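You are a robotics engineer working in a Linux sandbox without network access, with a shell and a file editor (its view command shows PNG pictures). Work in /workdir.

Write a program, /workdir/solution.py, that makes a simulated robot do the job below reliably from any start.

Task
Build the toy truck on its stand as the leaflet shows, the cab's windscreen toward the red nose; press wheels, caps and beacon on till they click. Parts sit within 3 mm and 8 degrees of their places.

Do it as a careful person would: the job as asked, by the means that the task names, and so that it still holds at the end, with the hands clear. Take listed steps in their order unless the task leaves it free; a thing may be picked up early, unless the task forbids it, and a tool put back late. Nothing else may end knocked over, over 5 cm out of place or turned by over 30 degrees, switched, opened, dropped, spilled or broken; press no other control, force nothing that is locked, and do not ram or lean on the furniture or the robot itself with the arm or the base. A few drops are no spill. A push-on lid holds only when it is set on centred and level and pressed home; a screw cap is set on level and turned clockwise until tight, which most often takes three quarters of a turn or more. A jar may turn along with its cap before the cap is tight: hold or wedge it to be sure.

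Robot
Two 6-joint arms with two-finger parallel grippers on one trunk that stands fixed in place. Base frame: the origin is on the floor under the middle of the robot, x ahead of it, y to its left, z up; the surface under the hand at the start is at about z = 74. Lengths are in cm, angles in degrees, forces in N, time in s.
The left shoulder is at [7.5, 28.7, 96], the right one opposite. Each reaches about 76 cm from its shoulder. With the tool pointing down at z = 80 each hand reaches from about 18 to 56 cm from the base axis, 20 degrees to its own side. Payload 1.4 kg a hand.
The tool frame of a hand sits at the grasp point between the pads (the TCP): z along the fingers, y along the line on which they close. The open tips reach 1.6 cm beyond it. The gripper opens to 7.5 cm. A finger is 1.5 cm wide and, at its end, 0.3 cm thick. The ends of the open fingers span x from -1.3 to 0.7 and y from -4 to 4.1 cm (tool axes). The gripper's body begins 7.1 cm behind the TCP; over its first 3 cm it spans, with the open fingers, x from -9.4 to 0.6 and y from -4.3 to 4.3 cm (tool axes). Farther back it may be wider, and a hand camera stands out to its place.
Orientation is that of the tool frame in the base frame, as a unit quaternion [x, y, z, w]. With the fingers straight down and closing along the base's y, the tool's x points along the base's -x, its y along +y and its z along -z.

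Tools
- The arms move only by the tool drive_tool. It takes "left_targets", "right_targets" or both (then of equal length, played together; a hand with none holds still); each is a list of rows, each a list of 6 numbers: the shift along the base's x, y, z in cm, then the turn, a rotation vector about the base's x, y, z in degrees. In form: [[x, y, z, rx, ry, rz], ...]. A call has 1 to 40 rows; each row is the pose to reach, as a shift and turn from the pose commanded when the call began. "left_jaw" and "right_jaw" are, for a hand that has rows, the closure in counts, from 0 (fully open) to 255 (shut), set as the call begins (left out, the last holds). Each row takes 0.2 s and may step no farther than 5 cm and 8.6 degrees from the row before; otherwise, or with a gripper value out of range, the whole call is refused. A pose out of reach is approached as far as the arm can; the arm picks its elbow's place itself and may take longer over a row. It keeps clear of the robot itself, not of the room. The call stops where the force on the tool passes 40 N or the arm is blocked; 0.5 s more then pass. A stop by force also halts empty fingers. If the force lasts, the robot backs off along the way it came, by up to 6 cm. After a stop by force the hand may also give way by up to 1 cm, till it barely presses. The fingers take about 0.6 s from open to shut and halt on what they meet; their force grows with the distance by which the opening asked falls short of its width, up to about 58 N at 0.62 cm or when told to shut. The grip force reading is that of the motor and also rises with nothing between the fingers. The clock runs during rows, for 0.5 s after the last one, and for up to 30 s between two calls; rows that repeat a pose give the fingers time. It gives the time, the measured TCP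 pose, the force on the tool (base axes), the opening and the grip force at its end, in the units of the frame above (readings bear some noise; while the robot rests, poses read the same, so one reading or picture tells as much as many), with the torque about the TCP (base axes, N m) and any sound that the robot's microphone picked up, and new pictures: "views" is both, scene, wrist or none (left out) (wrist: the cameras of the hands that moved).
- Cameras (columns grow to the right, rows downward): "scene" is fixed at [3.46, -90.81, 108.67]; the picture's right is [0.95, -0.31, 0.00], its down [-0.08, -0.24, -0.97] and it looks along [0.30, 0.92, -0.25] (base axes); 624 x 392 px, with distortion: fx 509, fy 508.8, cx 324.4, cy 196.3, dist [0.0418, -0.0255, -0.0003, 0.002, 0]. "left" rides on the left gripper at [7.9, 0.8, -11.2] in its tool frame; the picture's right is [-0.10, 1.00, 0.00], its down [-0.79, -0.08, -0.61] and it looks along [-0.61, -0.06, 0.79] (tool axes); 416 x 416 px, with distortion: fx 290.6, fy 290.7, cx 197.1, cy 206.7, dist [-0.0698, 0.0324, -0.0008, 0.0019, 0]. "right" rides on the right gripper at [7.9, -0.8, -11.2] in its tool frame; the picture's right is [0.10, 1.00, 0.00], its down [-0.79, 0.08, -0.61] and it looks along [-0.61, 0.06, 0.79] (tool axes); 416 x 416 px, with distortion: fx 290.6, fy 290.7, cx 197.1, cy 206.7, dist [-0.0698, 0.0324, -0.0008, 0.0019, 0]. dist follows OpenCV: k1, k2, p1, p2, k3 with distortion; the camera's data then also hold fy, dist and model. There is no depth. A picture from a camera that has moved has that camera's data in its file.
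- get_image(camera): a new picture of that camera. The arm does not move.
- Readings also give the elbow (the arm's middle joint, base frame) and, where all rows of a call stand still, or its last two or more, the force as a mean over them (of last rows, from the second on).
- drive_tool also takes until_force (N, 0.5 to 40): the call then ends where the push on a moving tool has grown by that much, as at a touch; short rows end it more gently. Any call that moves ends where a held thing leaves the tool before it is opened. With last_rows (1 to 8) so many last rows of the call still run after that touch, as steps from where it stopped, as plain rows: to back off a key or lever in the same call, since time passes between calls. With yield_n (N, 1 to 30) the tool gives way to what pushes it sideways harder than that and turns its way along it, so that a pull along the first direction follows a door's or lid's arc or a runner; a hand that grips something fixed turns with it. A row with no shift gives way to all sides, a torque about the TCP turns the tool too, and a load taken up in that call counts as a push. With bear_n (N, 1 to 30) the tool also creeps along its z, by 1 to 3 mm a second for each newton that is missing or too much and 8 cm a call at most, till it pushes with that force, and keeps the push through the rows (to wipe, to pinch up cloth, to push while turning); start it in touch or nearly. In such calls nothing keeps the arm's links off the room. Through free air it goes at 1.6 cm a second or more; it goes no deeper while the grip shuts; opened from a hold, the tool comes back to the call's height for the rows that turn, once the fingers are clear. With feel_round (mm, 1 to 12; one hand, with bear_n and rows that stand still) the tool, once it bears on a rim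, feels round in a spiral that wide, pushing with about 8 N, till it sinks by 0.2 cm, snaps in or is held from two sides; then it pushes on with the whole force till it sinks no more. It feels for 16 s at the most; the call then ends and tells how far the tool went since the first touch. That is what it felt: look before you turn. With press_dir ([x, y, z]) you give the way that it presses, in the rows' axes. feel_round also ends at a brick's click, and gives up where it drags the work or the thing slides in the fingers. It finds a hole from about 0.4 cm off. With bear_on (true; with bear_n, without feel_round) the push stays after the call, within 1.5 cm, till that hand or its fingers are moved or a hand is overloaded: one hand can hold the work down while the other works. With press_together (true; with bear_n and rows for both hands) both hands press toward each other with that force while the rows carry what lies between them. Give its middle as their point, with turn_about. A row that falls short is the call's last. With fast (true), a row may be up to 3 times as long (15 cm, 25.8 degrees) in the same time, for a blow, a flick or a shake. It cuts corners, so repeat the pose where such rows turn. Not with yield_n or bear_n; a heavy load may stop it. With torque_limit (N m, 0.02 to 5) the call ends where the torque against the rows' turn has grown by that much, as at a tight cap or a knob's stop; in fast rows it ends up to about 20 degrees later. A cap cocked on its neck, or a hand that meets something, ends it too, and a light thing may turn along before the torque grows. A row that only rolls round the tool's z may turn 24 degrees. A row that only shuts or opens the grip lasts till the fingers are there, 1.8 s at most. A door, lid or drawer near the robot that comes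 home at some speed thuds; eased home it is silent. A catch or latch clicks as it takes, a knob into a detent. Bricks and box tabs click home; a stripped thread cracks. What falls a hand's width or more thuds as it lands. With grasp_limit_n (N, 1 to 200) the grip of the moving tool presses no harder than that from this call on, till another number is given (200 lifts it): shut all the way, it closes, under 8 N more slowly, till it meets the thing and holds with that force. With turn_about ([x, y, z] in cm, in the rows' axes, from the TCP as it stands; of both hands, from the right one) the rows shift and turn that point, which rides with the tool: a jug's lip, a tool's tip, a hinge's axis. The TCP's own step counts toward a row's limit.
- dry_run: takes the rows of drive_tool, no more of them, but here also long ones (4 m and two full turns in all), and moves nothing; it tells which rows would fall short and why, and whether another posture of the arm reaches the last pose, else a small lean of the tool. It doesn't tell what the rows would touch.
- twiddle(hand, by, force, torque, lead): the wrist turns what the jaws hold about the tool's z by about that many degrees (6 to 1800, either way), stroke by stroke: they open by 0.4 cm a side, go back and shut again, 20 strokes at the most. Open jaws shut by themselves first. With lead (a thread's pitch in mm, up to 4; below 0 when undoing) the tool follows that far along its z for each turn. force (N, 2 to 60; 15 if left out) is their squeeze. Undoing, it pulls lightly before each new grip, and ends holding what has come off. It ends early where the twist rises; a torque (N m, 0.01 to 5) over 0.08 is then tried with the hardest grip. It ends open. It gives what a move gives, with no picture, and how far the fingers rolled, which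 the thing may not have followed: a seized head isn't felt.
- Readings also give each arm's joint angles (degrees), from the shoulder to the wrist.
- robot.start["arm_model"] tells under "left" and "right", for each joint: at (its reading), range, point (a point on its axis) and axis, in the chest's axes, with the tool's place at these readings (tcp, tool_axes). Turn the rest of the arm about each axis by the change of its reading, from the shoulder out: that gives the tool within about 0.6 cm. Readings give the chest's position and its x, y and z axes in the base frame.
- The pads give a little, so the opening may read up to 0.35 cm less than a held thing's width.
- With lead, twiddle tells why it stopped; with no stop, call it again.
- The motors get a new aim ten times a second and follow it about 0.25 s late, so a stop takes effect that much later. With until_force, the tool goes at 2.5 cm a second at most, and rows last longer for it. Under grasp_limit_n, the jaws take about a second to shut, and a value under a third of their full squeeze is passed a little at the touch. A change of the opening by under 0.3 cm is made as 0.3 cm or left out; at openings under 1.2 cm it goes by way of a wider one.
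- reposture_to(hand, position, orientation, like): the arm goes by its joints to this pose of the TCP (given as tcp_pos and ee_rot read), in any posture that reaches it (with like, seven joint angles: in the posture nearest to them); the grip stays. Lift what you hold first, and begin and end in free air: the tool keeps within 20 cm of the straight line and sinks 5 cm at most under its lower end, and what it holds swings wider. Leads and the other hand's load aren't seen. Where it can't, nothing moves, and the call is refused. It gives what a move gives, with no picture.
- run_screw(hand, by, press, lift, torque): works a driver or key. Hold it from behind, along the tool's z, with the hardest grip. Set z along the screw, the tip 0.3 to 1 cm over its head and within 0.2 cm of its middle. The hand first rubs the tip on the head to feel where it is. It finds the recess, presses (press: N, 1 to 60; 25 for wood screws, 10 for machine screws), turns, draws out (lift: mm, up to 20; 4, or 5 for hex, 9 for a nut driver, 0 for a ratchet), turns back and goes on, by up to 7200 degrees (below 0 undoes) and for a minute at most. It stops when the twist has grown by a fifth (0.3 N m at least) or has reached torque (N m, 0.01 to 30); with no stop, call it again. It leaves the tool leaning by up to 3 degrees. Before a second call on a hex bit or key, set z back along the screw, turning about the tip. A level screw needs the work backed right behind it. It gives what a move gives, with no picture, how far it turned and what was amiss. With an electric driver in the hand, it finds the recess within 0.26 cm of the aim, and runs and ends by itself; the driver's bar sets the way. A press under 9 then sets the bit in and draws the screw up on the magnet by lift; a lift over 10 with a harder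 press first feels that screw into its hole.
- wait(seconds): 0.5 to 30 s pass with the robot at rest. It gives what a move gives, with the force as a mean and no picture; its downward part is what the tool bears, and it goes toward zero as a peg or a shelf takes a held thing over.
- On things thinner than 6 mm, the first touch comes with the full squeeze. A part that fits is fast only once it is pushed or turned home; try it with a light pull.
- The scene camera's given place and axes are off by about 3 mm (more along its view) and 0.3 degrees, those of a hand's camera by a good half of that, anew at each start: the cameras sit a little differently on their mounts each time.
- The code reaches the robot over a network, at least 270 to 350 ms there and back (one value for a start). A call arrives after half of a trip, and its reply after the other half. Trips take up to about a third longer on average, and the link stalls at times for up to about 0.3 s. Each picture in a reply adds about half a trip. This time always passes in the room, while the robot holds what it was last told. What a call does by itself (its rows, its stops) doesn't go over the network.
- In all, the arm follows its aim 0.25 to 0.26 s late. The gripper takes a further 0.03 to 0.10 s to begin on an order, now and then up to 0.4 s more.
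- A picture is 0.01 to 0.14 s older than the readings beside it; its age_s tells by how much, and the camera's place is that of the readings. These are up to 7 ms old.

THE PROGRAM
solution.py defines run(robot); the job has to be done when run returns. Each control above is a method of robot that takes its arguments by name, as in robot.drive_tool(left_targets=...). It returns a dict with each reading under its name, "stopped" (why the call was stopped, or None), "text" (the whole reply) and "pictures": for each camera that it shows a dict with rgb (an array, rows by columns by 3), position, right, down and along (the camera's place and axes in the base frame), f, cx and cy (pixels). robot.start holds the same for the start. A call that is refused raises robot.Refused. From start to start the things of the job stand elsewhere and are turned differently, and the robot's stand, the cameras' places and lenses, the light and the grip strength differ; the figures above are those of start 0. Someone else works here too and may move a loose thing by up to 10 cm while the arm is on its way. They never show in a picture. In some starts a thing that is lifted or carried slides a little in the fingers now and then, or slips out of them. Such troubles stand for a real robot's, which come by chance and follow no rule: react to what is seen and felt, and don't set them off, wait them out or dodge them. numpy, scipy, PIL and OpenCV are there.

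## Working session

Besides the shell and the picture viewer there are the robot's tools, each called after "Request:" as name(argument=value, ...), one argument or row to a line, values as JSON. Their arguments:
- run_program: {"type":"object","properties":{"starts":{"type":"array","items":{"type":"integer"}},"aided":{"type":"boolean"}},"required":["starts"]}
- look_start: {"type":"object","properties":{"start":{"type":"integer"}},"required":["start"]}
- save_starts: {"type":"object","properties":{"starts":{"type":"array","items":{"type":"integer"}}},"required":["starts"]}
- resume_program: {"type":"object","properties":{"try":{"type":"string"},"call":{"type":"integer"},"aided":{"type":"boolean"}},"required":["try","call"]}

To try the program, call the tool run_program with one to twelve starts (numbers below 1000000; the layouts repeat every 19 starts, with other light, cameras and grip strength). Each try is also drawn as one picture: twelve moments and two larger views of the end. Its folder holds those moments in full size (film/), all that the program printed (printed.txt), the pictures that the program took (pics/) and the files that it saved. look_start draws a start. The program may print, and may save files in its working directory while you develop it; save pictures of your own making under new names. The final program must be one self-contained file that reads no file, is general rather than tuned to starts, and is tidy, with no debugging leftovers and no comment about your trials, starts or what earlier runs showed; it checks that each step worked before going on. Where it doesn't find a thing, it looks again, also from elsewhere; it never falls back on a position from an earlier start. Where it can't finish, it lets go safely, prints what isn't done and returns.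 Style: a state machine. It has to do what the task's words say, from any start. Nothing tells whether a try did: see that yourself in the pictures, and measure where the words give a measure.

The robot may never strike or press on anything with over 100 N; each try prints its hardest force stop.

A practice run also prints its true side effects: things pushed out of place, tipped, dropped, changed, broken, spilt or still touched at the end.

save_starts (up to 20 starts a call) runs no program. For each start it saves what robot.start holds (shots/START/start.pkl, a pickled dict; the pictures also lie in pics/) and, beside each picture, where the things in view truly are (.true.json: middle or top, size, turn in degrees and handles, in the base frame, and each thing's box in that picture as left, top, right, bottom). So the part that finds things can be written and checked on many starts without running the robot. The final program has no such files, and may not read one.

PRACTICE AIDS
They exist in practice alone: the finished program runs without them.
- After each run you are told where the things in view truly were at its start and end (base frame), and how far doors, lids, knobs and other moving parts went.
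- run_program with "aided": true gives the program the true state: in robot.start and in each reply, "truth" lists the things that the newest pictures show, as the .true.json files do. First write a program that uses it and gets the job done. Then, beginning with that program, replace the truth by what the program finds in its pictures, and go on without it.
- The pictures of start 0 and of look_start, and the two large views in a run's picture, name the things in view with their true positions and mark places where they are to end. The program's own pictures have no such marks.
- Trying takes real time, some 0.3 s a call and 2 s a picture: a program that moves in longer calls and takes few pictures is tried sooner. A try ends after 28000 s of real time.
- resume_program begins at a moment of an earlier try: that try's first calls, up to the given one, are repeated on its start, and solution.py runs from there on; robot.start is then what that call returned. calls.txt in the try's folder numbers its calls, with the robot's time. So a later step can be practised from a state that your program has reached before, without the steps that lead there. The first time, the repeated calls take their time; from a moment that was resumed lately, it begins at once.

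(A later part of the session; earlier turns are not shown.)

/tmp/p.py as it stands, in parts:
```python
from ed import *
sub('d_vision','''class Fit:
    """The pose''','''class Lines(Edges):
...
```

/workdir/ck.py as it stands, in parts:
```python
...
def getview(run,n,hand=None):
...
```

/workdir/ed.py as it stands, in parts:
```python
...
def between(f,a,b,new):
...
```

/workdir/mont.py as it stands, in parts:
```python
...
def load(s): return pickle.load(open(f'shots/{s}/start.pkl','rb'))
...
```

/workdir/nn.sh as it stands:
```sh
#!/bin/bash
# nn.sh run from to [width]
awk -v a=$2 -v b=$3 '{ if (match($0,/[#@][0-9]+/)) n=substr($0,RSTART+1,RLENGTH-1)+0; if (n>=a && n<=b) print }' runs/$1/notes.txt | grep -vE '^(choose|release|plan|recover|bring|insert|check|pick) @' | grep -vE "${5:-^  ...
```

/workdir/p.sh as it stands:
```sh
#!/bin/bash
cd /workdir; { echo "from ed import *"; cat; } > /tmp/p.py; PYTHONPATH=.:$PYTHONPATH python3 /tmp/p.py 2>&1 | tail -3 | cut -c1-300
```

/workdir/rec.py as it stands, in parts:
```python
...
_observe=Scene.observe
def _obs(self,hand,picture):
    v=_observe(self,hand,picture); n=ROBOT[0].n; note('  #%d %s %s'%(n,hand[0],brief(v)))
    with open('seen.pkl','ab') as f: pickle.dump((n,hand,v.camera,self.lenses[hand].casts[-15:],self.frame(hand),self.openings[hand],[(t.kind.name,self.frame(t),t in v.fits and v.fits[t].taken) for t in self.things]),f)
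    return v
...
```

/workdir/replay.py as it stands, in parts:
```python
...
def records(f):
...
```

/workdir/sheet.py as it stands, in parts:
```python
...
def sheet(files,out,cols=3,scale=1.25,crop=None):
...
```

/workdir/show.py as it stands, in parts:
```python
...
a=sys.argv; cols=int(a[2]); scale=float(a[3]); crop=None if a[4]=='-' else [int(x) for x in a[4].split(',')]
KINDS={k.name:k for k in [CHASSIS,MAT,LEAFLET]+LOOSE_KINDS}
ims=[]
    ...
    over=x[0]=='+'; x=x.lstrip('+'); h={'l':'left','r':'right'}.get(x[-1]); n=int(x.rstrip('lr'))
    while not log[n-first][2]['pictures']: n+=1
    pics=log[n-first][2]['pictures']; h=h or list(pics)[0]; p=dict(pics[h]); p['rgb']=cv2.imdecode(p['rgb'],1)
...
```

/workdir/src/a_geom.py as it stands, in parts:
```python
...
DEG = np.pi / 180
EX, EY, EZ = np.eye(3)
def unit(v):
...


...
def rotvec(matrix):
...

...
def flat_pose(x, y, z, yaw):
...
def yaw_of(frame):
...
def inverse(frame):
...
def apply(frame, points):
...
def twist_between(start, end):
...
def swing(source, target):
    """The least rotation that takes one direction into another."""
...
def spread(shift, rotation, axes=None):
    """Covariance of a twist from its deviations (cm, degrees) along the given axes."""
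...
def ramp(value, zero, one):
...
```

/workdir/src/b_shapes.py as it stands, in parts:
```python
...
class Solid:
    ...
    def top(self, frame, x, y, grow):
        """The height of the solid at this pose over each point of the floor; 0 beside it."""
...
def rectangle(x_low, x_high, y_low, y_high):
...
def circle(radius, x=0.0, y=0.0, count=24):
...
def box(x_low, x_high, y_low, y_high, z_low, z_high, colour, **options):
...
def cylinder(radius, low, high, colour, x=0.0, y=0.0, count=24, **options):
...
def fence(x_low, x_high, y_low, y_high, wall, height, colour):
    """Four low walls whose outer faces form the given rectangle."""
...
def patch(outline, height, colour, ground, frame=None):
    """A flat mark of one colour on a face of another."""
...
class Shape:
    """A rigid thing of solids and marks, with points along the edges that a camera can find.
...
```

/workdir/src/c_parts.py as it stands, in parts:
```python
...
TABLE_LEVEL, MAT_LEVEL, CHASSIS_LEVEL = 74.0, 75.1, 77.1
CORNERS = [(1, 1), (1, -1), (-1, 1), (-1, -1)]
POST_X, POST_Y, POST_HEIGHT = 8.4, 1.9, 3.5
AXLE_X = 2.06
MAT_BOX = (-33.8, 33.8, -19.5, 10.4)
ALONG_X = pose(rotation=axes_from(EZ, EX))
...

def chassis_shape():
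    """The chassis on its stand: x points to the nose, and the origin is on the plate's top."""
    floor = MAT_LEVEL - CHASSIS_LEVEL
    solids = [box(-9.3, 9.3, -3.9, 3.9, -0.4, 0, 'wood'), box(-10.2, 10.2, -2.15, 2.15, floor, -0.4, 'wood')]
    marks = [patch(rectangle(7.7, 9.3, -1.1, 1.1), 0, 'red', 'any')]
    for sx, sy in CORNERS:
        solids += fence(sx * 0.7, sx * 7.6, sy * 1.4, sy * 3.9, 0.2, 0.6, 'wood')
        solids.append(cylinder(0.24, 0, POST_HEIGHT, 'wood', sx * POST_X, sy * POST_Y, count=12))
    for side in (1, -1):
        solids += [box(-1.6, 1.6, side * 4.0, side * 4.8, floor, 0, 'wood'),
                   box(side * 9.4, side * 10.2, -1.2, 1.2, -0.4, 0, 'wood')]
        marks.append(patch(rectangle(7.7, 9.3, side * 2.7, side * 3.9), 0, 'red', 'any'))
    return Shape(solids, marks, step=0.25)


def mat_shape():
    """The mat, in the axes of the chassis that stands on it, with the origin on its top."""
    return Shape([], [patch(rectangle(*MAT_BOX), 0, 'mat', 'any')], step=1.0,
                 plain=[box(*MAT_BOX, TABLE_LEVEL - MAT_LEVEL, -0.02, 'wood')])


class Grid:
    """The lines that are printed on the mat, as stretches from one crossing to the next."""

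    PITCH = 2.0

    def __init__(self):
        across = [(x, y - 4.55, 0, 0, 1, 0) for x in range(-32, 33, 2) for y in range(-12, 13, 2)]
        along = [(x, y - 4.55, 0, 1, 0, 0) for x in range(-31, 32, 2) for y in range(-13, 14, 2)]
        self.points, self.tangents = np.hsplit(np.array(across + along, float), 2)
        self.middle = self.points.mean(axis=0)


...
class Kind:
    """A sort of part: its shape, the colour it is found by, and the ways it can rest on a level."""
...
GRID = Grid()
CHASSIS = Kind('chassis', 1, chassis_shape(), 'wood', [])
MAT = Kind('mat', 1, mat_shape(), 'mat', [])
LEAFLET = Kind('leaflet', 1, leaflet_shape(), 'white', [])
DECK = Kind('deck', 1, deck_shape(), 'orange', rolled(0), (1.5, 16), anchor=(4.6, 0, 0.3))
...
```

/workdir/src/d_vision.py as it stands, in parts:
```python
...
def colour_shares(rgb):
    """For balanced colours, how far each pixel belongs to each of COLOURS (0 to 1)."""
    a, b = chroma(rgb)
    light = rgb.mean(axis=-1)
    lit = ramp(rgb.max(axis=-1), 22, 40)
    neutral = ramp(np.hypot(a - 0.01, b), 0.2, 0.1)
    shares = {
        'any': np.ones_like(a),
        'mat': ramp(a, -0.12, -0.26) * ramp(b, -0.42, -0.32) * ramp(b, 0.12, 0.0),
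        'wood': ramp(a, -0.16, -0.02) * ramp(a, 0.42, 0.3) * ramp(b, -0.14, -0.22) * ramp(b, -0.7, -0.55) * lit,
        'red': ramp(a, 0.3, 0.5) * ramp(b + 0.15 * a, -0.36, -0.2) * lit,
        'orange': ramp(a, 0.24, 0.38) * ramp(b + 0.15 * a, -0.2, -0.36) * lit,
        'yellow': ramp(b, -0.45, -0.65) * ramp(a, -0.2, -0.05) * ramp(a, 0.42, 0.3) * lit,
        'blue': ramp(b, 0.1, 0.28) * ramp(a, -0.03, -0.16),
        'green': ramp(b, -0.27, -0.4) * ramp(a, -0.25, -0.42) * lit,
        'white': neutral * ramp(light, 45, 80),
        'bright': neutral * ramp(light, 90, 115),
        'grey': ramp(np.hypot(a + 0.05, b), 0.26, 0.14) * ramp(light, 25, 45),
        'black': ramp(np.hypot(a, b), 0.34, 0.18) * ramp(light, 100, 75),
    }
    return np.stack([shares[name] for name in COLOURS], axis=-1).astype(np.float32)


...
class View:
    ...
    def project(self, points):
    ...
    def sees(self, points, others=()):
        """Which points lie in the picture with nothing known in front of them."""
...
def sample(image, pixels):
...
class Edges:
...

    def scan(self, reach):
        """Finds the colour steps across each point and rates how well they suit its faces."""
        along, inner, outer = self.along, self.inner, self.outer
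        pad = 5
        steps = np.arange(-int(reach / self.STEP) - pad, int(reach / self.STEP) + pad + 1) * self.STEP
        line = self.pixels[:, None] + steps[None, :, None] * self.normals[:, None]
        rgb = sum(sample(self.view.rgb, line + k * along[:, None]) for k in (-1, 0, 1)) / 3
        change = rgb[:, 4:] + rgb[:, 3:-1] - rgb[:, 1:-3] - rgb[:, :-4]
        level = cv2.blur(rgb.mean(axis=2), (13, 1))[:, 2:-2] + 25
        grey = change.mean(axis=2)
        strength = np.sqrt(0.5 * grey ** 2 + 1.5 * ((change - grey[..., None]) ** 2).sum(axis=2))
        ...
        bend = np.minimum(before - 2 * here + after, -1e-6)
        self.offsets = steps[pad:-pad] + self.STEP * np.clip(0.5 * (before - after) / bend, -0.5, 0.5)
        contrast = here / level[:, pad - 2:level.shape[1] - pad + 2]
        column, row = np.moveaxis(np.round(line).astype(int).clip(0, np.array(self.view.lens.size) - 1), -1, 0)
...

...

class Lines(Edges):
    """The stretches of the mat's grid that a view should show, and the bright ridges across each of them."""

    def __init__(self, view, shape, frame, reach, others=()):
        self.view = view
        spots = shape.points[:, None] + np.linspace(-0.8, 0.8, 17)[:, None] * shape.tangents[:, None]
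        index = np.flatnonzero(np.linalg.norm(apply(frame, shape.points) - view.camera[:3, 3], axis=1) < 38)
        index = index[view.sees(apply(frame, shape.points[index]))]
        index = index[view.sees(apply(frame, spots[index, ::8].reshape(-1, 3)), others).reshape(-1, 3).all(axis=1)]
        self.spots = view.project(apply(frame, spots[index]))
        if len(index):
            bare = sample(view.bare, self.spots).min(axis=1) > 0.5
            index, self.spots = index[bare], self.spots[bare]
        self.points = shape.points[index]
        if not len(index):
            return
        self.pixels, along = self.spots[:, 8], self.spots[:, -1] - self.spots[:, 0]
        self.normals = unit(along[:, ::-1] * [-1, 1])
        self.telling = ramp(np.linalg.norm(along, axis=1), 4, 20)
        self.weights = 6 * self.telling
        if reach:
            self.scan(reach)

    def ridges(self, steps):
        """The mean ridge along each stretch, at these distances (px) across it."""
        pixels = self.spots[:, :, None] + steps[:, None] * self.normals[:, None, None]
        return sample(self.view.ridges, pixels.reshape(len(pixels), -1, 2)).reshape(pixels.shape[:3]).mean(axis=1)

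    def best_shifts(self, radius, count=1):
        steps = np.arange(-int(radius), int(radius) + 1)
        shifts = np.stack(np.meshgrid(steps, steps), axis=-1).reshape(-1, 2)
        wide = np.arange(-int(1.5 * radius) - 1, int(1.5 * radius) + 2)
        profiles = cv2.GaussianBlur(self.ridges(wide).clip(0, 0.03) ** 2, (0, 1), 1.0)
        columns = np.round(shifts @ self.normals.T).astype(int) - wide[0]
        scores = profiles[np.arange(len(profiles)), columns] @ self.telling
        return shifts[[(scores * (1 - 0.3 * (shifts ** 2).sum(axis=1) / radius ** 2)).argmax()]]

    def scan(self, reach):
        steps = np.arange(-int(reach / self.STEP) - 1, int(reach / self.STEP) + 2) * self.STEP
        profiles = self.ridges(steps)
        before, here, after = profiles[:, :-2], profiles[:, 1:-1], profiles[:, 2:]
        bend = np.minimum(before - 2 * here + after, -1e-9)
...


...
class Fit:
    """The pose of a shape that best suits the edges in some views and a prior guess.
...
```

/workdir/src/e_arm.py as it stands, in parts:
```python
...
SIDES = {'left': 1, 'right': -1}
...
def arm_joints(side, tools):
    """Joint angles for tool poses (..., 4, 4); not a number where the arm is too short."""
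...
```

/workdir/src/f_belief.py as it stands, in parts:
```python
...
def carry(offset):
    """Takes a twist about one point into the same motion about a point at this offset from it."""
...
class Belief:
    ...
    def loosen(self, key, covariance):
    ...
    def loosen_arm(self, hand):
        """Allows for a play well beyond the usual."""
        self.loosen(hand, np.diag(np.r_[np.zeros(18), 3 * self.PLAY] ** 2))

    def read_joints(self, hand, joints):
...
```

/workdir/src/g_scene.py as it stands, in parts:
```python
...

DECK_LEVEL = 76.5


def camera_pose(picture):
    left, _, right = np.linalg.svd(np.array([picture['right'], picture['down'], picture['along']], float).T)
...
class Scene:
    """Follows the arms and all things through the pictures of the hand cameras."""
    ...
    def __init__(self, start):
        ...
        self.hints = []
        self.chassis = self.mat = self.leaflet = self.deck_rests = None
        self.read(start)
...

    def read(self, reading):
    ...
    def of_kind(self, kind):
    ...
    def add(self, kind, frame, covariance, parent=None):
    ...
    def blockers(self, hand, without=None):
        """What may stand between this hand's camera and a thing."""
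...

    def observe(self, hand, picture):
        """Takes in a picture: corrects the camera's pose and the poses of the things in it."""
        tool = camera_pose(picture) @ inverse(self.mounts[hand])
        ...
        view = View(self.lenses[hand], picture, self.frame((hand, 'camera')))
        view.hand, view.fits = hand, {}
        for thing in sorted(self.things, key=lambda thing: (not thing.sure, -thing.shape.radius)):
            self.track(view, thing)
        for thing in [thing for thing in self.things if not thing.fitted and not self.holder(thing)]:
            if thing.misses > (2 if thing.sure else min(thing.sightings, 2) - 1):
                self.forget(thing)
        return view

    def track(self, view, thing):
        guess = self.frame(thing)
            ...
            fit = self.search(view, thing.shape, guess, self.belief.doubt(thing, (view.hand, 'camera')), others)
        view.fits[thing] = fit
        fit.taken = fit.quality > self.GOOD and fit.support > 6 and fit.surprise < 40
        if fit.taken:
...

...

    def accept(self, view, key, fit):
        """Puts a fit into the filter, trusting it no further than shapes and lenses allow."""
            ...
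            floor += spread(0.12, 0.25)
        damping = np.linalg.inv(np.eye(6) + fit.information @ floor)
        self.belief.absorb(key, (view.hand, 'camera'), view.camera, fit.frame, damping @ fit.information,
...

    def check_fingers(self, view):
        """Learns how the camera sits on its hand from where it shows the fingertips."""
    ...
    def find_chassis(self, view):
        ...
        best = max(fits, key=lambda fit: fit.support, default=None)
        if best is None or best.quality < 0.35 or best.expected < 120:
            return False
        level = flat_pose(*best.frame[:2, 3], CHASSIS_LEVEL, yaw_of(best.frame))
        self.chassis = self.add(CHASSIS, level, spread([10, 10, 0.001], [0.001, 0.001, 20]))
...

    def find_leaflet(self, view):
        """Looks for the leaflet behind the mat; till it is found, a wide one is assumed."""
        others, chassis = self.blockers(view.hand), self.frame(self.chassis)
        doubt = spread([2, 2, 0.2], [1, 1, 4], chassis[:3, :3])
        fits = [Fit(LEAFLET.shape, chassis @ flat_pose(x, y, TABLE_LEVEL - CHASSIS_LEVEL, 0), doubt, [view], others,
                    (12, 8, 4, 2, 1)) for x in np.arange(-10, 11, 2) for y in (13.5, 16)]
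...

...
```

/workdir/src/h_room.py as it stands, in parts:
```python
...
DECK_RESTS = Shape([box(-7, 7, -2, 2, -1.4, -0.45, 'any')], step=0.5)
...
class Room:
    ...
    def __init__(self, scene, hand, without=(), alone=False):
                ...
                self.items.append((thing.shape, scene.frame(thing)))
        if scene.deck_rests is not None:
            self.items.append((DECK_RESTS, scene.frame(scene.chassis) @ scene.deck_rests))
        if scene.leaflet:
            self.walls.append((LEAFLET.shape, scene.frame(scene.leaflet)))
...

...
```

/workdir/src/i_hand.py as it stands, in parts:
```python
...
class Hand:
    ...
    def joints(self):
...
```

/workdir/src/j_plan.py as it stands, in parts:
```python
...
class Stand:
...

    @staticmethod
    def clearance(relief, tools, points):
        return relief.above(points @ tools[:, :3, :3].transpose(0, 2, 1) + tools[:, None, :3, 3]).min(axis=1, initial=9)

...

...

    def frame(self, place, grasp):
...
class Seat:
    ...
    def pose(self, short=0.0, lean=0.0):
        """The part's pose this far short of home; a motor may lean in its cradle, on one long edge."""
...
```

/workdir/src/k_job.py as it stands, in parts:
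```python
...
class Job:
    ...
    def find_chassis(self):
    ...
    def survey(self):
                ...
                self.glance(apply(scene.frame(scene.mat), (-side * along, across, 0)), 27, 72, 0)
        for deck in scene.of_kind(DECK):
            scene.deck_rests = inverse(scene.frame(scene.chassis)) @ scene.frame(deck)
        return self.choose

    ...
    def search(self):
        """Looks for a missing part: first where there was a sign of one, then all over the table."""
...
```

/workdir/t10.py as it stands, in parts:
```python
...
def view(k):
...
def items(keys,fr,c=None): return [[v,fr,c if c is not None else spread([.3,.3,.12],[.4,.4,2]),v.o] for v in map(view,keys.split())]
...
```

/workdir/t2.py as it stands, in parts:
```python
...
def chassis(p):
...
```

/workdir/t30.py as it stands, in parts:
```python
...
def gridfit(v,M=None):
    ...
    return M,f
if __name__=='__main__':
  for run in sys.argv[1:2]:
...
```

```bash
cd /workdir && export OMP_NUM_THREADS=1 OPENBLAS_NUM_THREADS=1; cat > t31.py <<'E'
from t30 import *
fl=-2.0
PL=[box(-9.3, 9.3, -3.9, 3.9, -0.4, 0, 'wood')]; marks=[patch(rectangle(7.7, 9.3, -1.1, 1.1), 0, 'red', 'any')]
for sx, sy in CORNERS:
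    PL += fence(sx * 0.7, sx * 7.6, sy * 1.4, sy * 3.9, 0.2, 0.6, 'wood'); PL.append(cylinder(0.24, 0, POST_HEIGHT, 'wood', sx * POST_X, sy * POST_Y, count=12))
ST=[box(-10.2, 10.2, -2.15, 2.15, fl, -0.4, 'wood')]
for side in (1,-1):
    ST += [box(-1.6, 1.6, side * 4.0, side * 4.8, fl, 0, 'wood'), box(side * 9.4, side * 10.2, -1.2, 1.2, -0.4, 0, 'wood')]; marks.append(patch(rectangle(7.7, 9.3, side * 2.7, side * 3.9), 0, 'red', 'any'))
PL=Shape(PL,marks,step=.25); ST=Shape(ST,step=.25)
for run in '015_start3 015_start5 015_start7 015_start8 015_start12 015_start18 006_start9 006_start13 008_start0'.split():
    vs=[];done=set()
    for n in range(2,27):
        try: v=getview(run,n)
        except Exception: continue
        if v.n in done or not any(k is MAT for k,f in v.things): continue
        done.add(v.n); M,f=gridfit(v)
        if f is None or f.quality<.45: continue
        B=inverse(f.frame); v.camera=B@v.camera; v.tool=B@v.tool; v.things=[(k,B@F) for k,F in v.things]; v.q=f.quality; vs.append(v)
    C=pose((0,0,2.0)); near=[v for v in vs if np.linalg.norm(v.camera[:3,3])<32 and (np.abs(v.project(np.zeros(3))-218)<150).all()]
    fg=[]
    out=run+' %d/%d'%(len(near),len(vs))
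    for nm,sh,o in (('plate',PL,ST),('stand',ST,PL)):
        f=Fit(sh,C,spread(.3,2),near,[(o,C)],(3,1.5,.9)); out+=' | %s %s %s q%.2f'%(nm,f.frame[:3,3],(rotvec(f.frame[:3,:3])/DEG).round(1),f.quality)
    f=Fit(MAT.shape,np.eye(4),spread([.3,.3,.001],[.001,.001,1]),vs,[(PL,C),(ST,C)],(3,1.5,.9)); out+=' | mat %s'%f.frame[:2,3]
    D=[F for k,F in vs[-1].things if k is DECK]
    if D: f=Fit(DECK.shape,D[0],spread(.3,2),vs,[],(3,1.5,.9)); out+=' | deck %s %.1f'%(f.frame[:3,3],yaw_of(f.frame)/DEG)
    print(out)
E
python3 t31.py
```

```text
015_start3 8/19 | plate [-0.01 -0.04  2.01] [-0.  -0.1 -0.1] q0.54 | stand [-0.02 -0.01  1.98] [-0.3 -0.  -0. ] q0.59 | mat [ 0.15 -0.  ] | deck [ -0.03 -14.03   1.4 ] -0.9
015_start5 8/19 | plate [-0.01 -0.02  1.99] [ 0.  -0.1 -0. ] q0.55 | stand [-0.02  0.    1.97] [-0.3 -0.   0. ] q0.61 | mat [ 0.16 -0.  ] | deck [ -0.03 -14.04   1.43] -1.0
015_start7 8/19 | plate [-0.01 -0.04  2.  ] [-0.  -0.1 -0. ] q0.50 | stand [-0.02 -0.01  1.99] [-0.3 -0.  -0. ] q0.61 | mat [0.15 0.01] | deck [ -0.03 -14.03   1.42] -0.9
015_start8 8/19 | plate [-0.01 -0.03  1.99] [ 0.  -0.1 -0.1] q0.52 | stand [-0.02 -0.01  1.98] [-0.2  0.   0. ] q0.58 | mat [ 0.16 -0.  ] | deck [ -0.03 -14.03   1.42] -1.0
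015_start12 8/19 | plate [-0.01 -0.03  2.  ] [-0.  -0.1 -0.1] q0.58 | stand [-0.02  0.    1.97] [-0.4  0.   0.1] q0.59 | mat [0.16 0.  ] | deck [ -0.03 -14.03   1.42] -1.0
015_start18 8/19 | plate [-0.01 -0.03  2.  ] [-0.  -0.1 -0. ] q0.57 | stand [-0.01  0.    1.96] [-0.3  0.   0.1] q0.60 | mat [0.15 0.  ] | deck [ -0.02 -14.03   1.41] -1.0Traceback (most recent call last):
  File "/workdir/t31.py", line 25, in <module>
    D=[F for k,F in vs[-1].things if k is DECK]
                    ~~^^^^
IndexError: list index out of range
```

```bash
cd /workdir && export OMP_NUM_THREADS=1 OPENBLAS_NUM_THREADS=1; ./nn.sh 015_start7 362 376 130 'XXXX' | sed 's/mat:[^ ]* //; s/lea:[^ ]* //; s/mot:[^ ]* //g; s/cha:[^ ]* //' | head -24; python3 show.py 015_start7 4 0.8 - +363 +366 +367 +368 +369 +370 +371 +372
```

```text
 I jaws #362 4.06 
 #363 l whe:0.51/27/1 whe:0.53/8/1
put_down @363 wheel left
 #364 l whe:0.22/11/0! lea:0.86/12/1
 relocate wheel True
 #367 l whe:0.02/1/0! lea:0.75/8/0
study @367 wheel left
 #369 l whe:0.27/13/2! dec:0.38/4/0! whe:0.62/23/1
 SETBACK @369 study: the wheel is not to be seen clearly
study @370 wheel left
 #371 l dec:0.61/148/1 whe:0.67/27/1 spa:0.53/31/7
 move wheel left w 4.2 cost 3.8 z [-0.58 0.07 -0.81] [-0. -0.82 -0.57] from [19.9 18.9 76.] to [35.2 21.7 77.3] rest
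 #372 l whe:0.64/41/1 dec:0.66/30/1 spa:0.45/12/0
 #373 l whe:0.61/31/0 dec:0.63/23/0
 I jaws #375 4.06 
 #376 l whe:0.46/22/3 dec:0.64/30/3 spa:0.36/5/0!
put_down @376 wheel left
```

View /workdir/v/a.png

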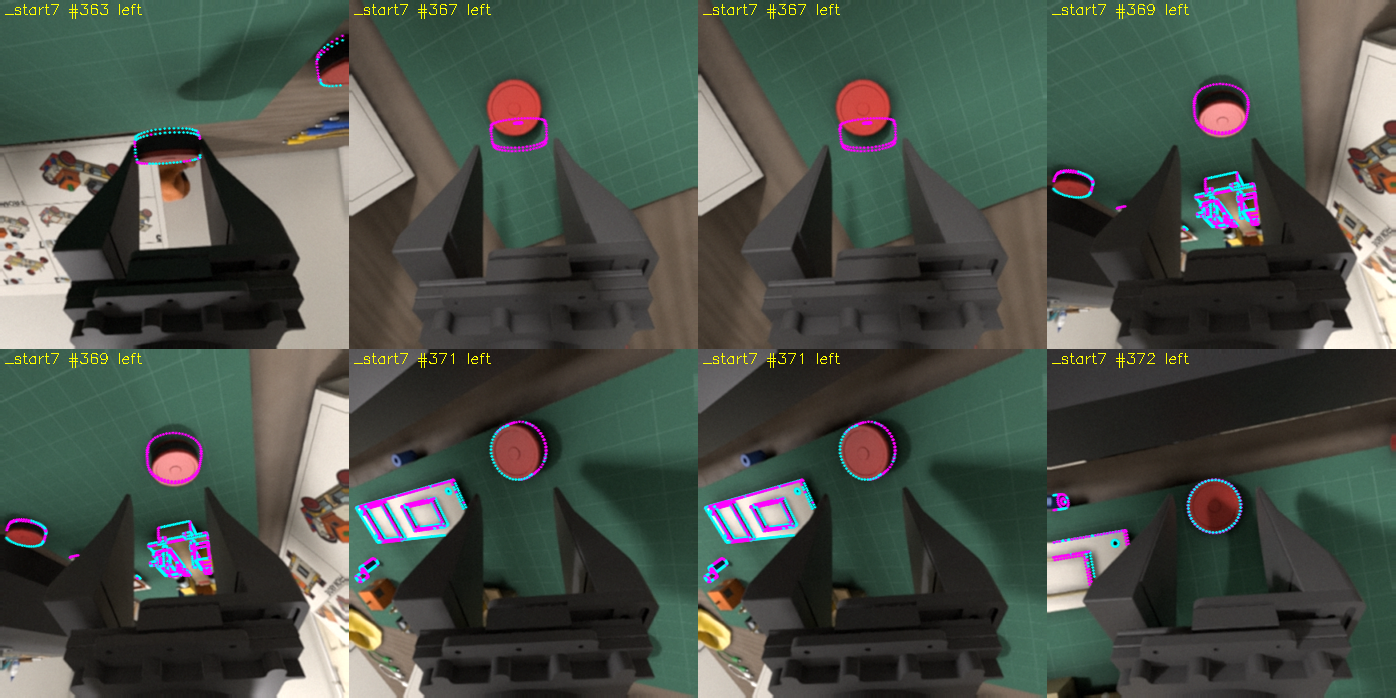

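```bash
cd /workdir && export OMP_NUM_THREADS=1 OPENBLAS_NUM_THREADS=1; ./p.sh <<'E'
between('c_parts','def chassis_shape():','def mat_shape():','''def chassis_shape():
    """x points to the nose, and the origin is on the plate's top."""
    solids = [box(-9.3, 9.3, -3.9, 3.9, -0.4, 0, 'wood')]
    for sx, sy in CORNERS:
        solids += fence(sx * 0.7, sx * 7.6, sy * 1.4, sy * 3.9, 0.2, 0.6, 'wood')
        solids.append(cylinder(0.24, 0, POST_HEIGHT, 'wood', sx * POST_X, sy * POST_Y, count=12))
    marks = [patch(rectangle(7.7, 9.3, *across), 0, 'red', 'any') for across in ((-3.9, -2.7), (-1.1, 1.1), (2.7, 3.9))]
    return Shape(solids, marks, step=0.25)


def stand_shape():
    """The rail and the blocks between which the chassis lies loose, in its frame."""
    floor = MAT_LEVEL - CHASSIS_LEVEL
    solids = [box(-10.2, 10.2, -2.15, 2.15, floor, -0.4, 'wood')]
    for side in (1, -1):
        solids += [box(-1.6, 1.6, side * 4.0, side * 4.8, floor, 0, 'wood'),
                   box(side * 9.4, side * 10.2, -1.2, 1.2, -0.4, 0, 'wood')]
    return Shape(solids, step=0.25)


''')
sub('c_parts','''    PITCH = 2.0

''','')
sub('c_parts','''        across = [(x, y - 4.55, 0, 0, 1, 0) for x in range(-32, 33, 2) for y in range(-12, 13, 2)]
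        along = [(x, y - 4.55, 0, 1, 0, 0) for x in range(-31, 32, 2) for y in range(-13, 14, 2)]
        self.points, self.tangents = np.hsplit(np.array(across + along, float), 2)
        self.middle = self.points.mean(axis=0)
''','''        across = [(x, y - 4.5, 0, 0, 1, 0) for x in range(-32, 33, 2) for y in range(-12, 13, 2)]
        along = [(x, y - 4.5, 0, 1, 0, 0) for x in range(-31, 32, 2) for y in range(-13, 14, 2)]
        self.points, self.tangents = np.hsplit(np.array(across + along, float), 2)
        self.spots = self.points[:, None] + np.linspace(-0.8, 0.8, 17)[:, None] * self.tangents[:, None]
''')
sub('c_parts','MAT_BOX = (-33.8, 33.8, -19.5, 10.4)','MAT_BOX = (-33.85, 33.85, -19.45, 10.45)')
sub('c_parts','''MAT = Kind(''','''STAND = Kind('stand', 1, stand_shape(), 'wood', [])
MAT = Kind(''')
between('d_vision','class Lines(Edges):','    def scan(self, reach):\n        steps','''class Lines(Edges):
    """The stretches of the mat's grid that a view should show, and the bright ridges across each of them."""

    def __init__(self, view, grid, frame, reach, others=()):
        self.view = view
        index = np.flatnonzero(np.linalg.norm(apply(frame, grid.points) - view.camera[:3, 3], axis=1) < 38)
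        index = index[view.sees(apply(frame, grid.points[index]))]
        index = index[view.sees(apply(frame, grid.spots[index, ::8].reshape(-1, 3)), others).reshape(-1, 3).all(axis=1)]
        if len(index):
            index = index[sample(view.bare, view.project(apply(frame, grid.spots[index]))).min(axis=1) > 0.5]
        self.points, self.spots, self.lengthwise = grid.points[index], grid.spots[index], grid.tangents[index, 0] > 0
        self.trace = view.project(apply(frame, self.spots))
        self.pixels, along = self.trace[:, 8], self.trace[:, -1] - self.trace[:, 0]
        self.normals = unit(along[:, ::-1] * [-1, 1])
        self.telling = ramp(np.linalg.norm(along, axis=1), 4, 20)
        self.weights = 6 * self.telling
        if reach and len(index):
            self.scan(reach)

    def ridges(self, pixels):
        """The mean ridge along each stretch, for pixels by stretch, spot and step."""
        return sample(self.view.ridges, pixels.reshape(len(pixels), -1, 2)).reshape(pixels.shape[:3]).mean(axis=1)

    def nearest_shift(self, frame):
        """The shift of the grid in its plane, by half a square at most, that lays it on the ridges."""
        shift, steps = np.zeros(3), np.linspace(-1, 1, 51)
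        for across, chosen in ((EX, ~self.lengthwise), (EY, self.lengthwise)):
            if chosen.any():
                spots = apply(frame, self.spots[chosen][:, :, None] + steps[:, None] * across)
                profile = self.telling[chosen] @ self.ridges(self.view.project(spots)).clip(0, 0.03) ** 2
                shift += across * steps[cv2.GaussianBlur(profile[None], (0, 1), 2.5).argmax()]
        return shift

    def contrast(self):
        """How far the ridges on the lines stand out from the grain beside them, for the fainter way of lines."""
        profiles = self.ridges(self.trace[:, :, None] + np.array([0, -6, -4, 4, 6])[:, None] * self.normals[:, None, None])
        ways = [way for way in (self.lengthwise, ~self.lengthwise) if way.sum() > 3]
        return min((np.median(profiles[way, 0]) for way in ways), default=0) / (1.5 * np.median(np.abs(profiles[:, 1:])))

''')
sub('d_vision','''        profiles = self.ridges(steps)
''','''        profiles = self.ridges(self.trace[:, :, None] + steps[:, None] * self.normals[:, None, None])
''')
sub('g_scene','''DECK_LEVEL = 76.5
''','''DECK_LEVEL = 76.5
ON_STAND = pose((0, 0, CHASSIS_LEVEL - MAT_LEVEL))
ON_RESTS = pose((0, -14, DECK_LEVEL - MAT_LEVEL))
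''')
sub('g_scene','self.chassis = self.mat = self.leaflet = self.deck_rests = None','self.chassis = self.stand = self.mat = self.leaflet = None')
between('g_scene','''        view.hand, view.fits = hand, {}''','''        for thing in [thing for thing in self.things if not thing.fitted''','''        view.hand, view.fits = hand, {}
        view.anchored = bool(self.mat) and self.anchor(view)
        for thing in sorted(self.things, key=lambda thing: (not thing.sure, thing is not self.chassis, -thing.shape.radius)):
            if thing is not unsettled and not (thing is self.mat and view.anchored):
                self.track(view, thing)
                if not view.anchored and thing in view.fits and view.fits[thing].taken:
                    view.anchored = self.anchor(view)
''')
sub('g_scene','''    def observe(self, hand, picture):
        """Takes in a picture: corrects the camera's pose and the poses of the things in it."""''','''    def observe(self, hand, picture, unsettled=None):
        """Takes in a picture: corrects the camera's pose and the poses of all things in it but an unsettled one."""''')
between('g_scene','''    def track(self, view, thing):''','''        view.fits[thing] = fit
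        fit.taken = fit.quality > self.GOOD and fit.support > 6 and fit.surprise < 40''','''    def anchor(self, view):
        """Places the camera by the mat's grid, unless one line might be taken for the next. Tells whether it did."""
        guess, camera, eye = self.frame(self.mat), (view.hand, 'camera'), view.camera[:3, 3]
        others = self.blockers(view.hand, self.mat)
        lines = Lines(view, GRID, guess, 0, others)
        if len(lines.points) < 10:
            return False
        middle = apply(guess, lines.points.mean(axis=0))
        slide = (np.eye(3) - np.outer(middle - eye, EZ) / (middle - eye)[2]) @ carry(middle - guess[:3, 3])[:3]
        doubt, shift = self.belief.doubt(self.mat, camera), lines.nearest_shift(guess)
        if np.abs(shift).max() + 2.5 * np.sqrt(np.linalg.eigvalsh(slide @ doubt @ slide.T).max()) > 1.45:
            return False
        lever = carry(guess[:3, 3] - eye)
        fit = Fit(GRID, guess, doubt + lever @ spread(0.2, 0.7) @ lever.T, [view], others, (3, 1.5, 0.8, 0.5), guess @ pose(shift))
        if not fit.scans or fit.support < 4 or Lines(view, GRID, fit.frame, 0, others).contrast() < 1.5:
            return False
        change, floor = twist_between(guess, fit.frame), lever @ spread(0.012, 0.04) @ lever.T
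        if change @ np.linalg.solve(doubt + fit.covariance + floor, change) > 40:
            self.belief.loosen_arm(view.hand)
        self.accept(view, self.mat, fit, floor)
        return True

    def track(self, view, thing):
        guess = self.frame(thing)
        if not self.in_sight(view, guess, thing.shape):
            return
        if thing not in (self.stand, self.mat):
            self.belief.loosen(thing, spread(0.005, 0.05))
        others = self.blockers(view.hand, thing)
        fit = self.search(view, thing.shape, guess, self.belief.doubt(thing, (view.hand, 'camera')), others)
        if thing is self.chassis and fit.expected > 60 and (fit.surprise > 20 or fit.quality < 0.4):
            if view.anchored:
                self.jostle()
            else:
                self.belief.loosen_arm(view.hand)
            fit = self.search(view, thing.shape, guess, self.belief.doubt(thing, (view.hand, 'camera')), others)
''')
sub('g_scene','''    @staticmethod
    def in_sight(''','''    def jostle(self, share=1.0):
        """Allows for the chassis to have moved within the play of its stand."""
        self.belief.loosen(self.chassis, share ** 2 * spread([0.06, 0.06, 0.01], [0.3, 0.1, 1.2]))

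    @staticmethod
    def in_sight(''')
between('g_scene','''    def accept(self, view, key, fit):''','''        damping =''','''    def accept(self, view, key, fit, floor=None):
        """Puts a fit into the filter, trusting it no further than a floor, or than shapes and lenses allow."""
        if floor is None:
            offset = fit.frame[:3, 3] - view.camera[:3, 3]
            floor = spread(np.array([0.0008, 0.0008, 0.003]) * np.linalg.norm(offset), 0.15, swing(EZ, unit(offset)))
            floor += spread(0.15, 0.3) * (key is self.mat or key is self.leaflet)
''')
between('g_scene','''        level = flat_pose(*best.frame[:2, 3], CHASSIS_LEVEL''','''    def find_leaflet''','''        level = flat_pose(*best.frame[:2, 3], MAT_LEVEL, yaw_of(best.frame))
        self.mat = self.add(MAT, level, spread([10, 10, 0.001], [0.001, 0.001, 20]))
        self.stand = self.add(STAND, ON_STAND, spread(0.02, 0.05), self.mat)
        self.chassis = self.add(CHASSIS, ON_STAND, spread([0.05, 0.05, 0.015], [0.1, 0.05, 0.5]), self.mat)
        for thing in self.things:
            thing.fitted = thing.sure = True
        doubt = self.belief.doubt(self.chassis, (view.hand, 'camera'))
        self.accept(view, self.chassis, Fit(CHASSIS.shape, level @ ON_STAND, doubt, [view], others, (1.5, 0.9), best.frame))
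        self.anchor(view)
        return True

''')
sub('g_scene','best.quality < 0.35 or best.expected < 120','best.quality < 0.33 or best.expected < 90')
sub('g_scene','''        others, chassis = self.blockers(view.hand), self.frame(self.chassis)
        doubt = spread([2, 2, 0.2], [1, 1, 4], chassis[:3, :3])
        fits = [Fit(LEAFLET.shape, chassis @ flat_pose(x, y, TABLE_LEVEL - CHASSIS_LEVEL, 0),''','''        others, mat = self.blockers(view.hand), self.frame(self.mat)
        doubt = spread([2, 2, 0.2], [1, 1, 4], mat[:3, :3])
        fits = [Fit(LEAFLET.shape, mat @ flat_pose(x, y, TABLE_LEVEL - MAT_LEVEL, 0),''')
sub('f_belief','''        """Allows for a play well beyond the usual."""
        self.loosen(hand, np.diag(np.r_[np.zeros(18), 3 * self.PLAY] ** 2))''','''        """Allows for a play well beyond the usual, and for the work having been pushed along the table."""
        self.loosen(hand, np.diag(np.r_[0.1, 0.1, 0, 0, 0, 0.2 * DEG, np.zeros(12), 3 * self.PLAY] ** 2))''')
sub('h_room','''        if scene.deck_rests is not None:
            self.items.append((DECK_RESTS, scene.frame(scene.chassis) @ scene.deck_rests))
''','''        if scene.mat:
            self.items.append((DECK_RESTS, scene.frame(scene.mat) @ ON_RESTS))
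''')
sub('k_job','''        for deck in scene.of_kind(DECK):
            scene.deck_rests = inverse(scene.frame(scene.chassis)) @ scene.frame(deck)
''','')
E
sed -i 's/\[CHASSIS,MAT,LEAFLET\]/[CHASSIS,STAND,MAT,LEAFLET]/' rec.py show.py
sed -i 's/^def _obs(self,hand,picture):/def _obs(self,hand,picture,*a):/; s/v=_observe(self,hand,picture); n=ROBOT\[0\].n; note(.  #%d %s %s.%(n,hand\[0\],brief(v)))/v=_observe(self,hand,picture,*a); n=ROBOT[0].n; note("  #%d %s %s%s"%(n,hand[0],"" if v.anchored else "NOGRID ",brief(v)))/' rec.py; grep -n "_observe(" rec.py
cat > t32.py <<'E'
# replays the pictures of a run through the arm estimate alone
from dev import *
from replay import records
import time
def replay(run,upto=9999,show=False):
    log=records('runs/%s/log.pkl'%run); st=dict(log[0][2]); st['pictures']={h:dict(p,rgb=cv2.imdecode(p['rgb'],1)) for h,p in st['pictures'].items()}
    sc=Scene(st); out=[]; last={}
    for h in SIDES: sc.check_fingers(sc.observe(h,st['pictures'][h]))
    for n,(name,kw,r) in enumerate(log[:upto]):
        if n==0: continue
        sc.read(r)
        for h,p in r['pictures'].items():
            p=dict(p,rgb=cv2.imdecode(p['rgb'],1))
            if sc.mat:
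                sc.belief.read_joints(h,arm_joints(SIDES[h],camera_pose(p)@inverse(sc.mounts[h]))); T0=inverse(sc.frame(sc.mat))@sc.frame(h); D=sc.belief.doubt(h,sc.mat)
            v=sc.observe(h,p)
            if not sc.mat: sc.find_chassis(v); continue
            if n<27: sc.check_fingers(v)
            T=inverse(sc.frame(sc.mat))@sc.frame(h); tw=twist_between(T0,T)
            L=Lines(v,GRID,sc.frame(sc.mat),0,sc.blockers(h,sc.mat)); c=L.contrast() if len(L.points)>3 else 0
            out.append(dict(n=n,h=h,a=v.anchored,tw=tw,sd=np.sqrt(np.diag(D)),c=c,m=len(L.points),q=sc.belief.joints[h],cam=inverse(sc.frame(sc.mat))@v.camera,mat=sc.frame(sc.mat),cha=sc.belief.values[sc.chassis],mount=sc.belief.values[h,'camera']))
            if show: print(n,h[0],v.anchored,len(L.points),'c%.1f'%c,tw[:3].round(2),(tw[3:]/DEG).round(1),out[-1]['sd'][:3].round(2),sc.belief.values[sc.chassis][:3,3].round(2))
    return out
if __name__=='__main__':
  for run in sys.argv[1:]:
    t=time.time(); o=replay(run); pickle.dump(o,open('/tmp/arm_%s.pkl'%run,'wb')); a=[x for x in o if x['a'] and x['n']>27]
    e=np.array([np.linalg.norm(x['tw'][:3]) for x in a])
    print(run,len(o),'locked',sum(x['a'] for x in o),'unlocked with lines',[(x['n'],x['m'],round(x['c'],1)) for x in o if not x['a'] and x['m']>25][:14],'prior err',np.percentile(e,[50,90,99,100]),'contrast',np.percentile([x['c'] for x in a],[1,10,50]),'%.0fs'%(time.time()-t))
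E
(python3 t32.py 015_start3 015_start5 015_start7 & python3 t32.py 015_start8 015_start12 015_start18; wait) 2>&1 | sed 's/np.float32//g' | cut -c1-420
```

```text
52:    v=_observe(self,hand,picture,*a); n=ROBOT[0].n; note("  #%d %s %s%s"%(n,hand[0],"" if v.anchored else "NOGRID ",brief(v)))
bash: line 365:  4945 Killed                     python3 t32.py 015_start8 015_start12 015_start18
015_start3 250 locked 235 unlocked with lines [(42, 53, (-0.4)), (55, 76, (1.7)), (82, 170, (0.0)), (83, 143, (0.7)), (121, 166, (1.3)), (219, 186, (1.3)), (222, 146, (1.7)), (264, 179, (0.2)), (267, 174, (-0.2))] prior err [0.055 0.116 0.223 0.32 ] contrast [0.169 2.24  3.413] 55s
015_start5 282 locked 194 unlocked with lines [(62, 53, (1.6)), (64, 46, (-0.1)), (65, 49, (0.0)), (99, 146, (1.1)), (104, 92, (0.8)), (105, 84, (1.1)), (108, 104, (-0.2)), (109, 90, (1.3)), (110, 57, (0.8)), (111, 55, (0.9)), (114, 72, (1.0)), (122, 78, (0.3)), (123, 46, (0.0)), (126, 50, (-0.4))] prior err [0.085 0.154 0.245 0.288] contrast [0.669 2.037 4.108] 56s
015_start7 436 locked 390 unlocked with lines [(32, 121, (1.1)), (75, 28, (1.0)), (76, 33, (1.2)), (79, 41, (1.4)), (127, 159, (0.5)), (130, 146, (2.5)), (359, 107, (1.2)), (360, 115, (1.1)), (363, 134, (0.7)), (377, 183, (-0.1)), (380, 149, (0.2)), (418, 94, (1.5)), (419, 29, (0.6)), (422, 112, (0.8))] prior err [0.06  0.119 0.185 0.232] contrast [-0.229  1.665  3.09 ] 96s
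```

```bash
cd /workdir && export OMP_NUM_THREADS=1 OPENBLAS_NUM_THREADS=1; free -m; cat /sys/fs/cgroup/memory.max; du -sh runs/015_start*/log.pkl | tr '\n' ' '; python3 - <<'E'
import pickle,numpy as np
np.set_printoptions(precision=2,suppress=True,linewidth=200)
o=pickle.load(open('/tmp/arm_015_start5.pkl','rb'))
for x in o:
    if x['n']<12 or 54<x['n']<67 or 96<x['n']<112: print(x['n'],x['h'][0],x['a'],x['m'],'c%.1f'%x['c'],x['tw'][:3],(x['tw'][3:]*57.3).round(1),x['sd'][:3],x['cha'][:3,3])
E
```

```text
               total        used        free      shared  buff/cache   available
Mem:            3984         331        3668          13         205        3652
Swap:              0           0           0
181M	runs/015_start12/log.pkl 61M	runs/015_start18/log.pkl 69M	runs/015_start3/log.pkl 68M	runs/015_start5/log.pkl 94M	runs/015_start7/log.pkl 101M	runs/015_start8/log.pkl 7 r True 110 c4.6 [ 2.02 -1.2   0.37] [ 4.3  1.2 -0.2] [10.36 10.26  3.01] [-0.01 -0.    2.  ]
8 r True 84 c4.5 [ 0.21  0.06 -0.22] [-0.8 -0.3 -0. ] [0.53 0.21 0.34] [-0.01  0.01  2.  ]
9 r True 85 c5.9 [-0.07  0.02 -0.06] [0.2 0.3 0.1] [0.16 0.17 0.18] [-0.01  0.01  2.  ]
10 r True 58 c5.6 [0.03 0.05 0.05] [0.1 0.  0. ] [0.19 0.16 0.19] [-0.01  0.02  2.  ]
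11 r True 144 c4.3 [-0.17 -0.   -0.01] [-0.   0.1  0.1] [0.15 0.18 0.19] [-0.01  0.02  2.  ]
55 l True 82 c4.5 [ 0.03 -0.02 -0.12] [-0.   0.1 -0.1] [0.09 0.09 0.08] [0.   0.01 2.  ]
56 l True 74 c5.4 [-0.07 -0.04  0.  ] [-0.  -0.2  0.2] [0.14 0.11 0.1 ] [0.   0.01 2.  ]
57 l True 35 c4.9 [ 0.15  0.07 -0.07] [ 0.2 -0.2 -0.1] [0.14 0.13 0.13] [0.   0.01 2.  ]
58 l True 23 c5.2 [-0.    0.01  0.01] [ 0.  -0.1  0. ] [0.07 0.06 0.07] [0.   0.01 2.  ]
61 l True 30 c5.0 [-0.1  -0.   -0.09] [-0.   0.2  0.1] [0.08 0.08 0.08] [0.   0.01 2.  ]
62 l False 53 c1.6 [ 0.09 -0.12  0.05] [-0.1  0.  -0.1] [0.12 0.15 0.16] [0.   0.01 2.  ]
63 l True 48 c1.5 [ 0.1  -0.12 -0.01] [-0.1 -0.1  0.1] [0.09 0.09 0.09] [0.   0.01 2.  ]
64 l False 46 c-0.1 [-0.    0.02  0.03] [0.1 0.  0. ] [0.08 0.07 0.06] [0.   0.01 2.  ]
65 l False 49 c0.0 [-0.01 -0.04 -0.06] [-0.1  0.  -0. ] [0.22 0.34 0.16] [0.   0.01 2.  ]
98 l True 42 c4.7 [ 0.02 -0.01 -0.06] [-0.  0.  0.] [0.08 0.06 0.06] [-0.02  0.01  2.  ]
99 l False 146 c1.1 [-0. -0.  0.] [-0.  0.  0.] [0.15 0.11 0.1 ] [-0.02  0.01  2.  ]
102 l True 154 c0.7 [ 0.1  -0.07 -0.05] [-0.2 -0.1 -0. ] [0.29 0.2  0.16] [-0.02  0.01  2.  ]
103 l True 144 c3.4 [-0.01 -0.03  0.  ] [-0.1 -0.  -0. ] [0.22 0.16 0.1 ] [-0.02  0.01  2.  ]
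104 l False 92 c0.8 [0.02 0.02 0.01] [ 0. -0. -0.] [0.18 0.12 0.14] [-0.02  0.01  2.  ]
105 l False 84 c1.1 [ 0.   -0.01 -0.01] [-0.  0. -0.] [0.15 0.1  0.11] [-0.02  0.01  2.  ]
108 l False 104 c-0.2 [ 0.01 -0.01 -0.01] [-0. -0. -0.] [0.15 0.11 0.11] [-0.02  0.01  2.  ]
109 l False 90 c1.3 [-0.08  0.09 -0.01] [0.1 0.1 0.1] [0.17 0.14 0.15] [-0.04  0.01  2.  ]
110 l False 57 c0.8 [-0.04 -0.01 -0.  ] [-0.1  0.1  0. ] [0.07 0.08 0.08] [-0.04  0.01  2.  ]
111 l False 55 c0.9 [ 0.01 -0.01 -0.01] [-0.   0.  -0.1] [0.06 0.16 0.08] [-0.04  0.01  2.  ]cat: /sys/fs/cgroup/memory.max: No such file or directory
```

```bash
cd /workdir && export OMP_NUM_THREADS=1 OPENBLAS_NUM_THREADS=1; (ulimit -v 2000000; python3 t32.py 015_start8 2>&1 | tail -12 | cut -c1-300) & cat > t33.py <<'E'
from ck import *
ims=[]
for a in sys.argv[1:]:
    run,n=a.split(':'); run='015_start'+run; n=int(n); x=[x for x in pickle.load(open('/tmp/arm_%s.pkl'%run,'rb')) if x['n']==n][0]
    v=getview(run,n); v.camera=x['cam']; L=Lines(v,GRID,np.eye(4),0)
    im=cv2.cvtColor(np.clip(110+v.ridges*2500,0,255).astype(np.uint8),cv2.COLOR_GRAY2BGR)
    for p in L.pixels: cv2.circle(im,tuple(np.round(p).astype(int)),1,(0,0,255),-1)
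    cv2.putText(im,a+' %s'%L.nearest_shift(np.eye(4))[:2],(4,14),0,.5,(0,255,255),1); ims.append(im)
sheet(ims,'v/a.png',3,1)
E
python3 t33.py 5:64 5:99 5:108 3:82 7:377 3:267; wait
```

```text
                     ~~~~~~^^^^^
  File "/workdir/t32.py", line 16, in replay
    v=sc.observe(h,p)
  File "/workdir/src/g_scene.py", line 98, in observe
    view = View(self.lenses[hand], picture, self.frame((hand, 'camera')))
  File "/workdir/src/d_vision.py", line 75, in __init__
    self.bare = cv2.erode(colour_shares(cv2.blur(self.rgb, (5, 5)))[..., COLOURS.index('mat')], np.ones((5, 5)))
                          ~~~~~~~~~~~~~^^^^^^^^^^^^^^^^^^^^^^^^^^^^
  File "/workdir/src/d_vision.py", line 34, in colour_shares
    return np.stack([shares[name] for name in COLOURS], axis=-1).astype(np.float32)
           ~~~~~~~~~~~~~~~~~~~~~~~~~~~~~~~~~~~~~~~~~~~~~~~~~~~~~~~~~~~~^^^^^^^^^^^^
numpy._core._exceptions._ArrayMemoryError: Unable to allocate 8.70 MiB for an array with shape (436, 436, 12) and data type float32
```

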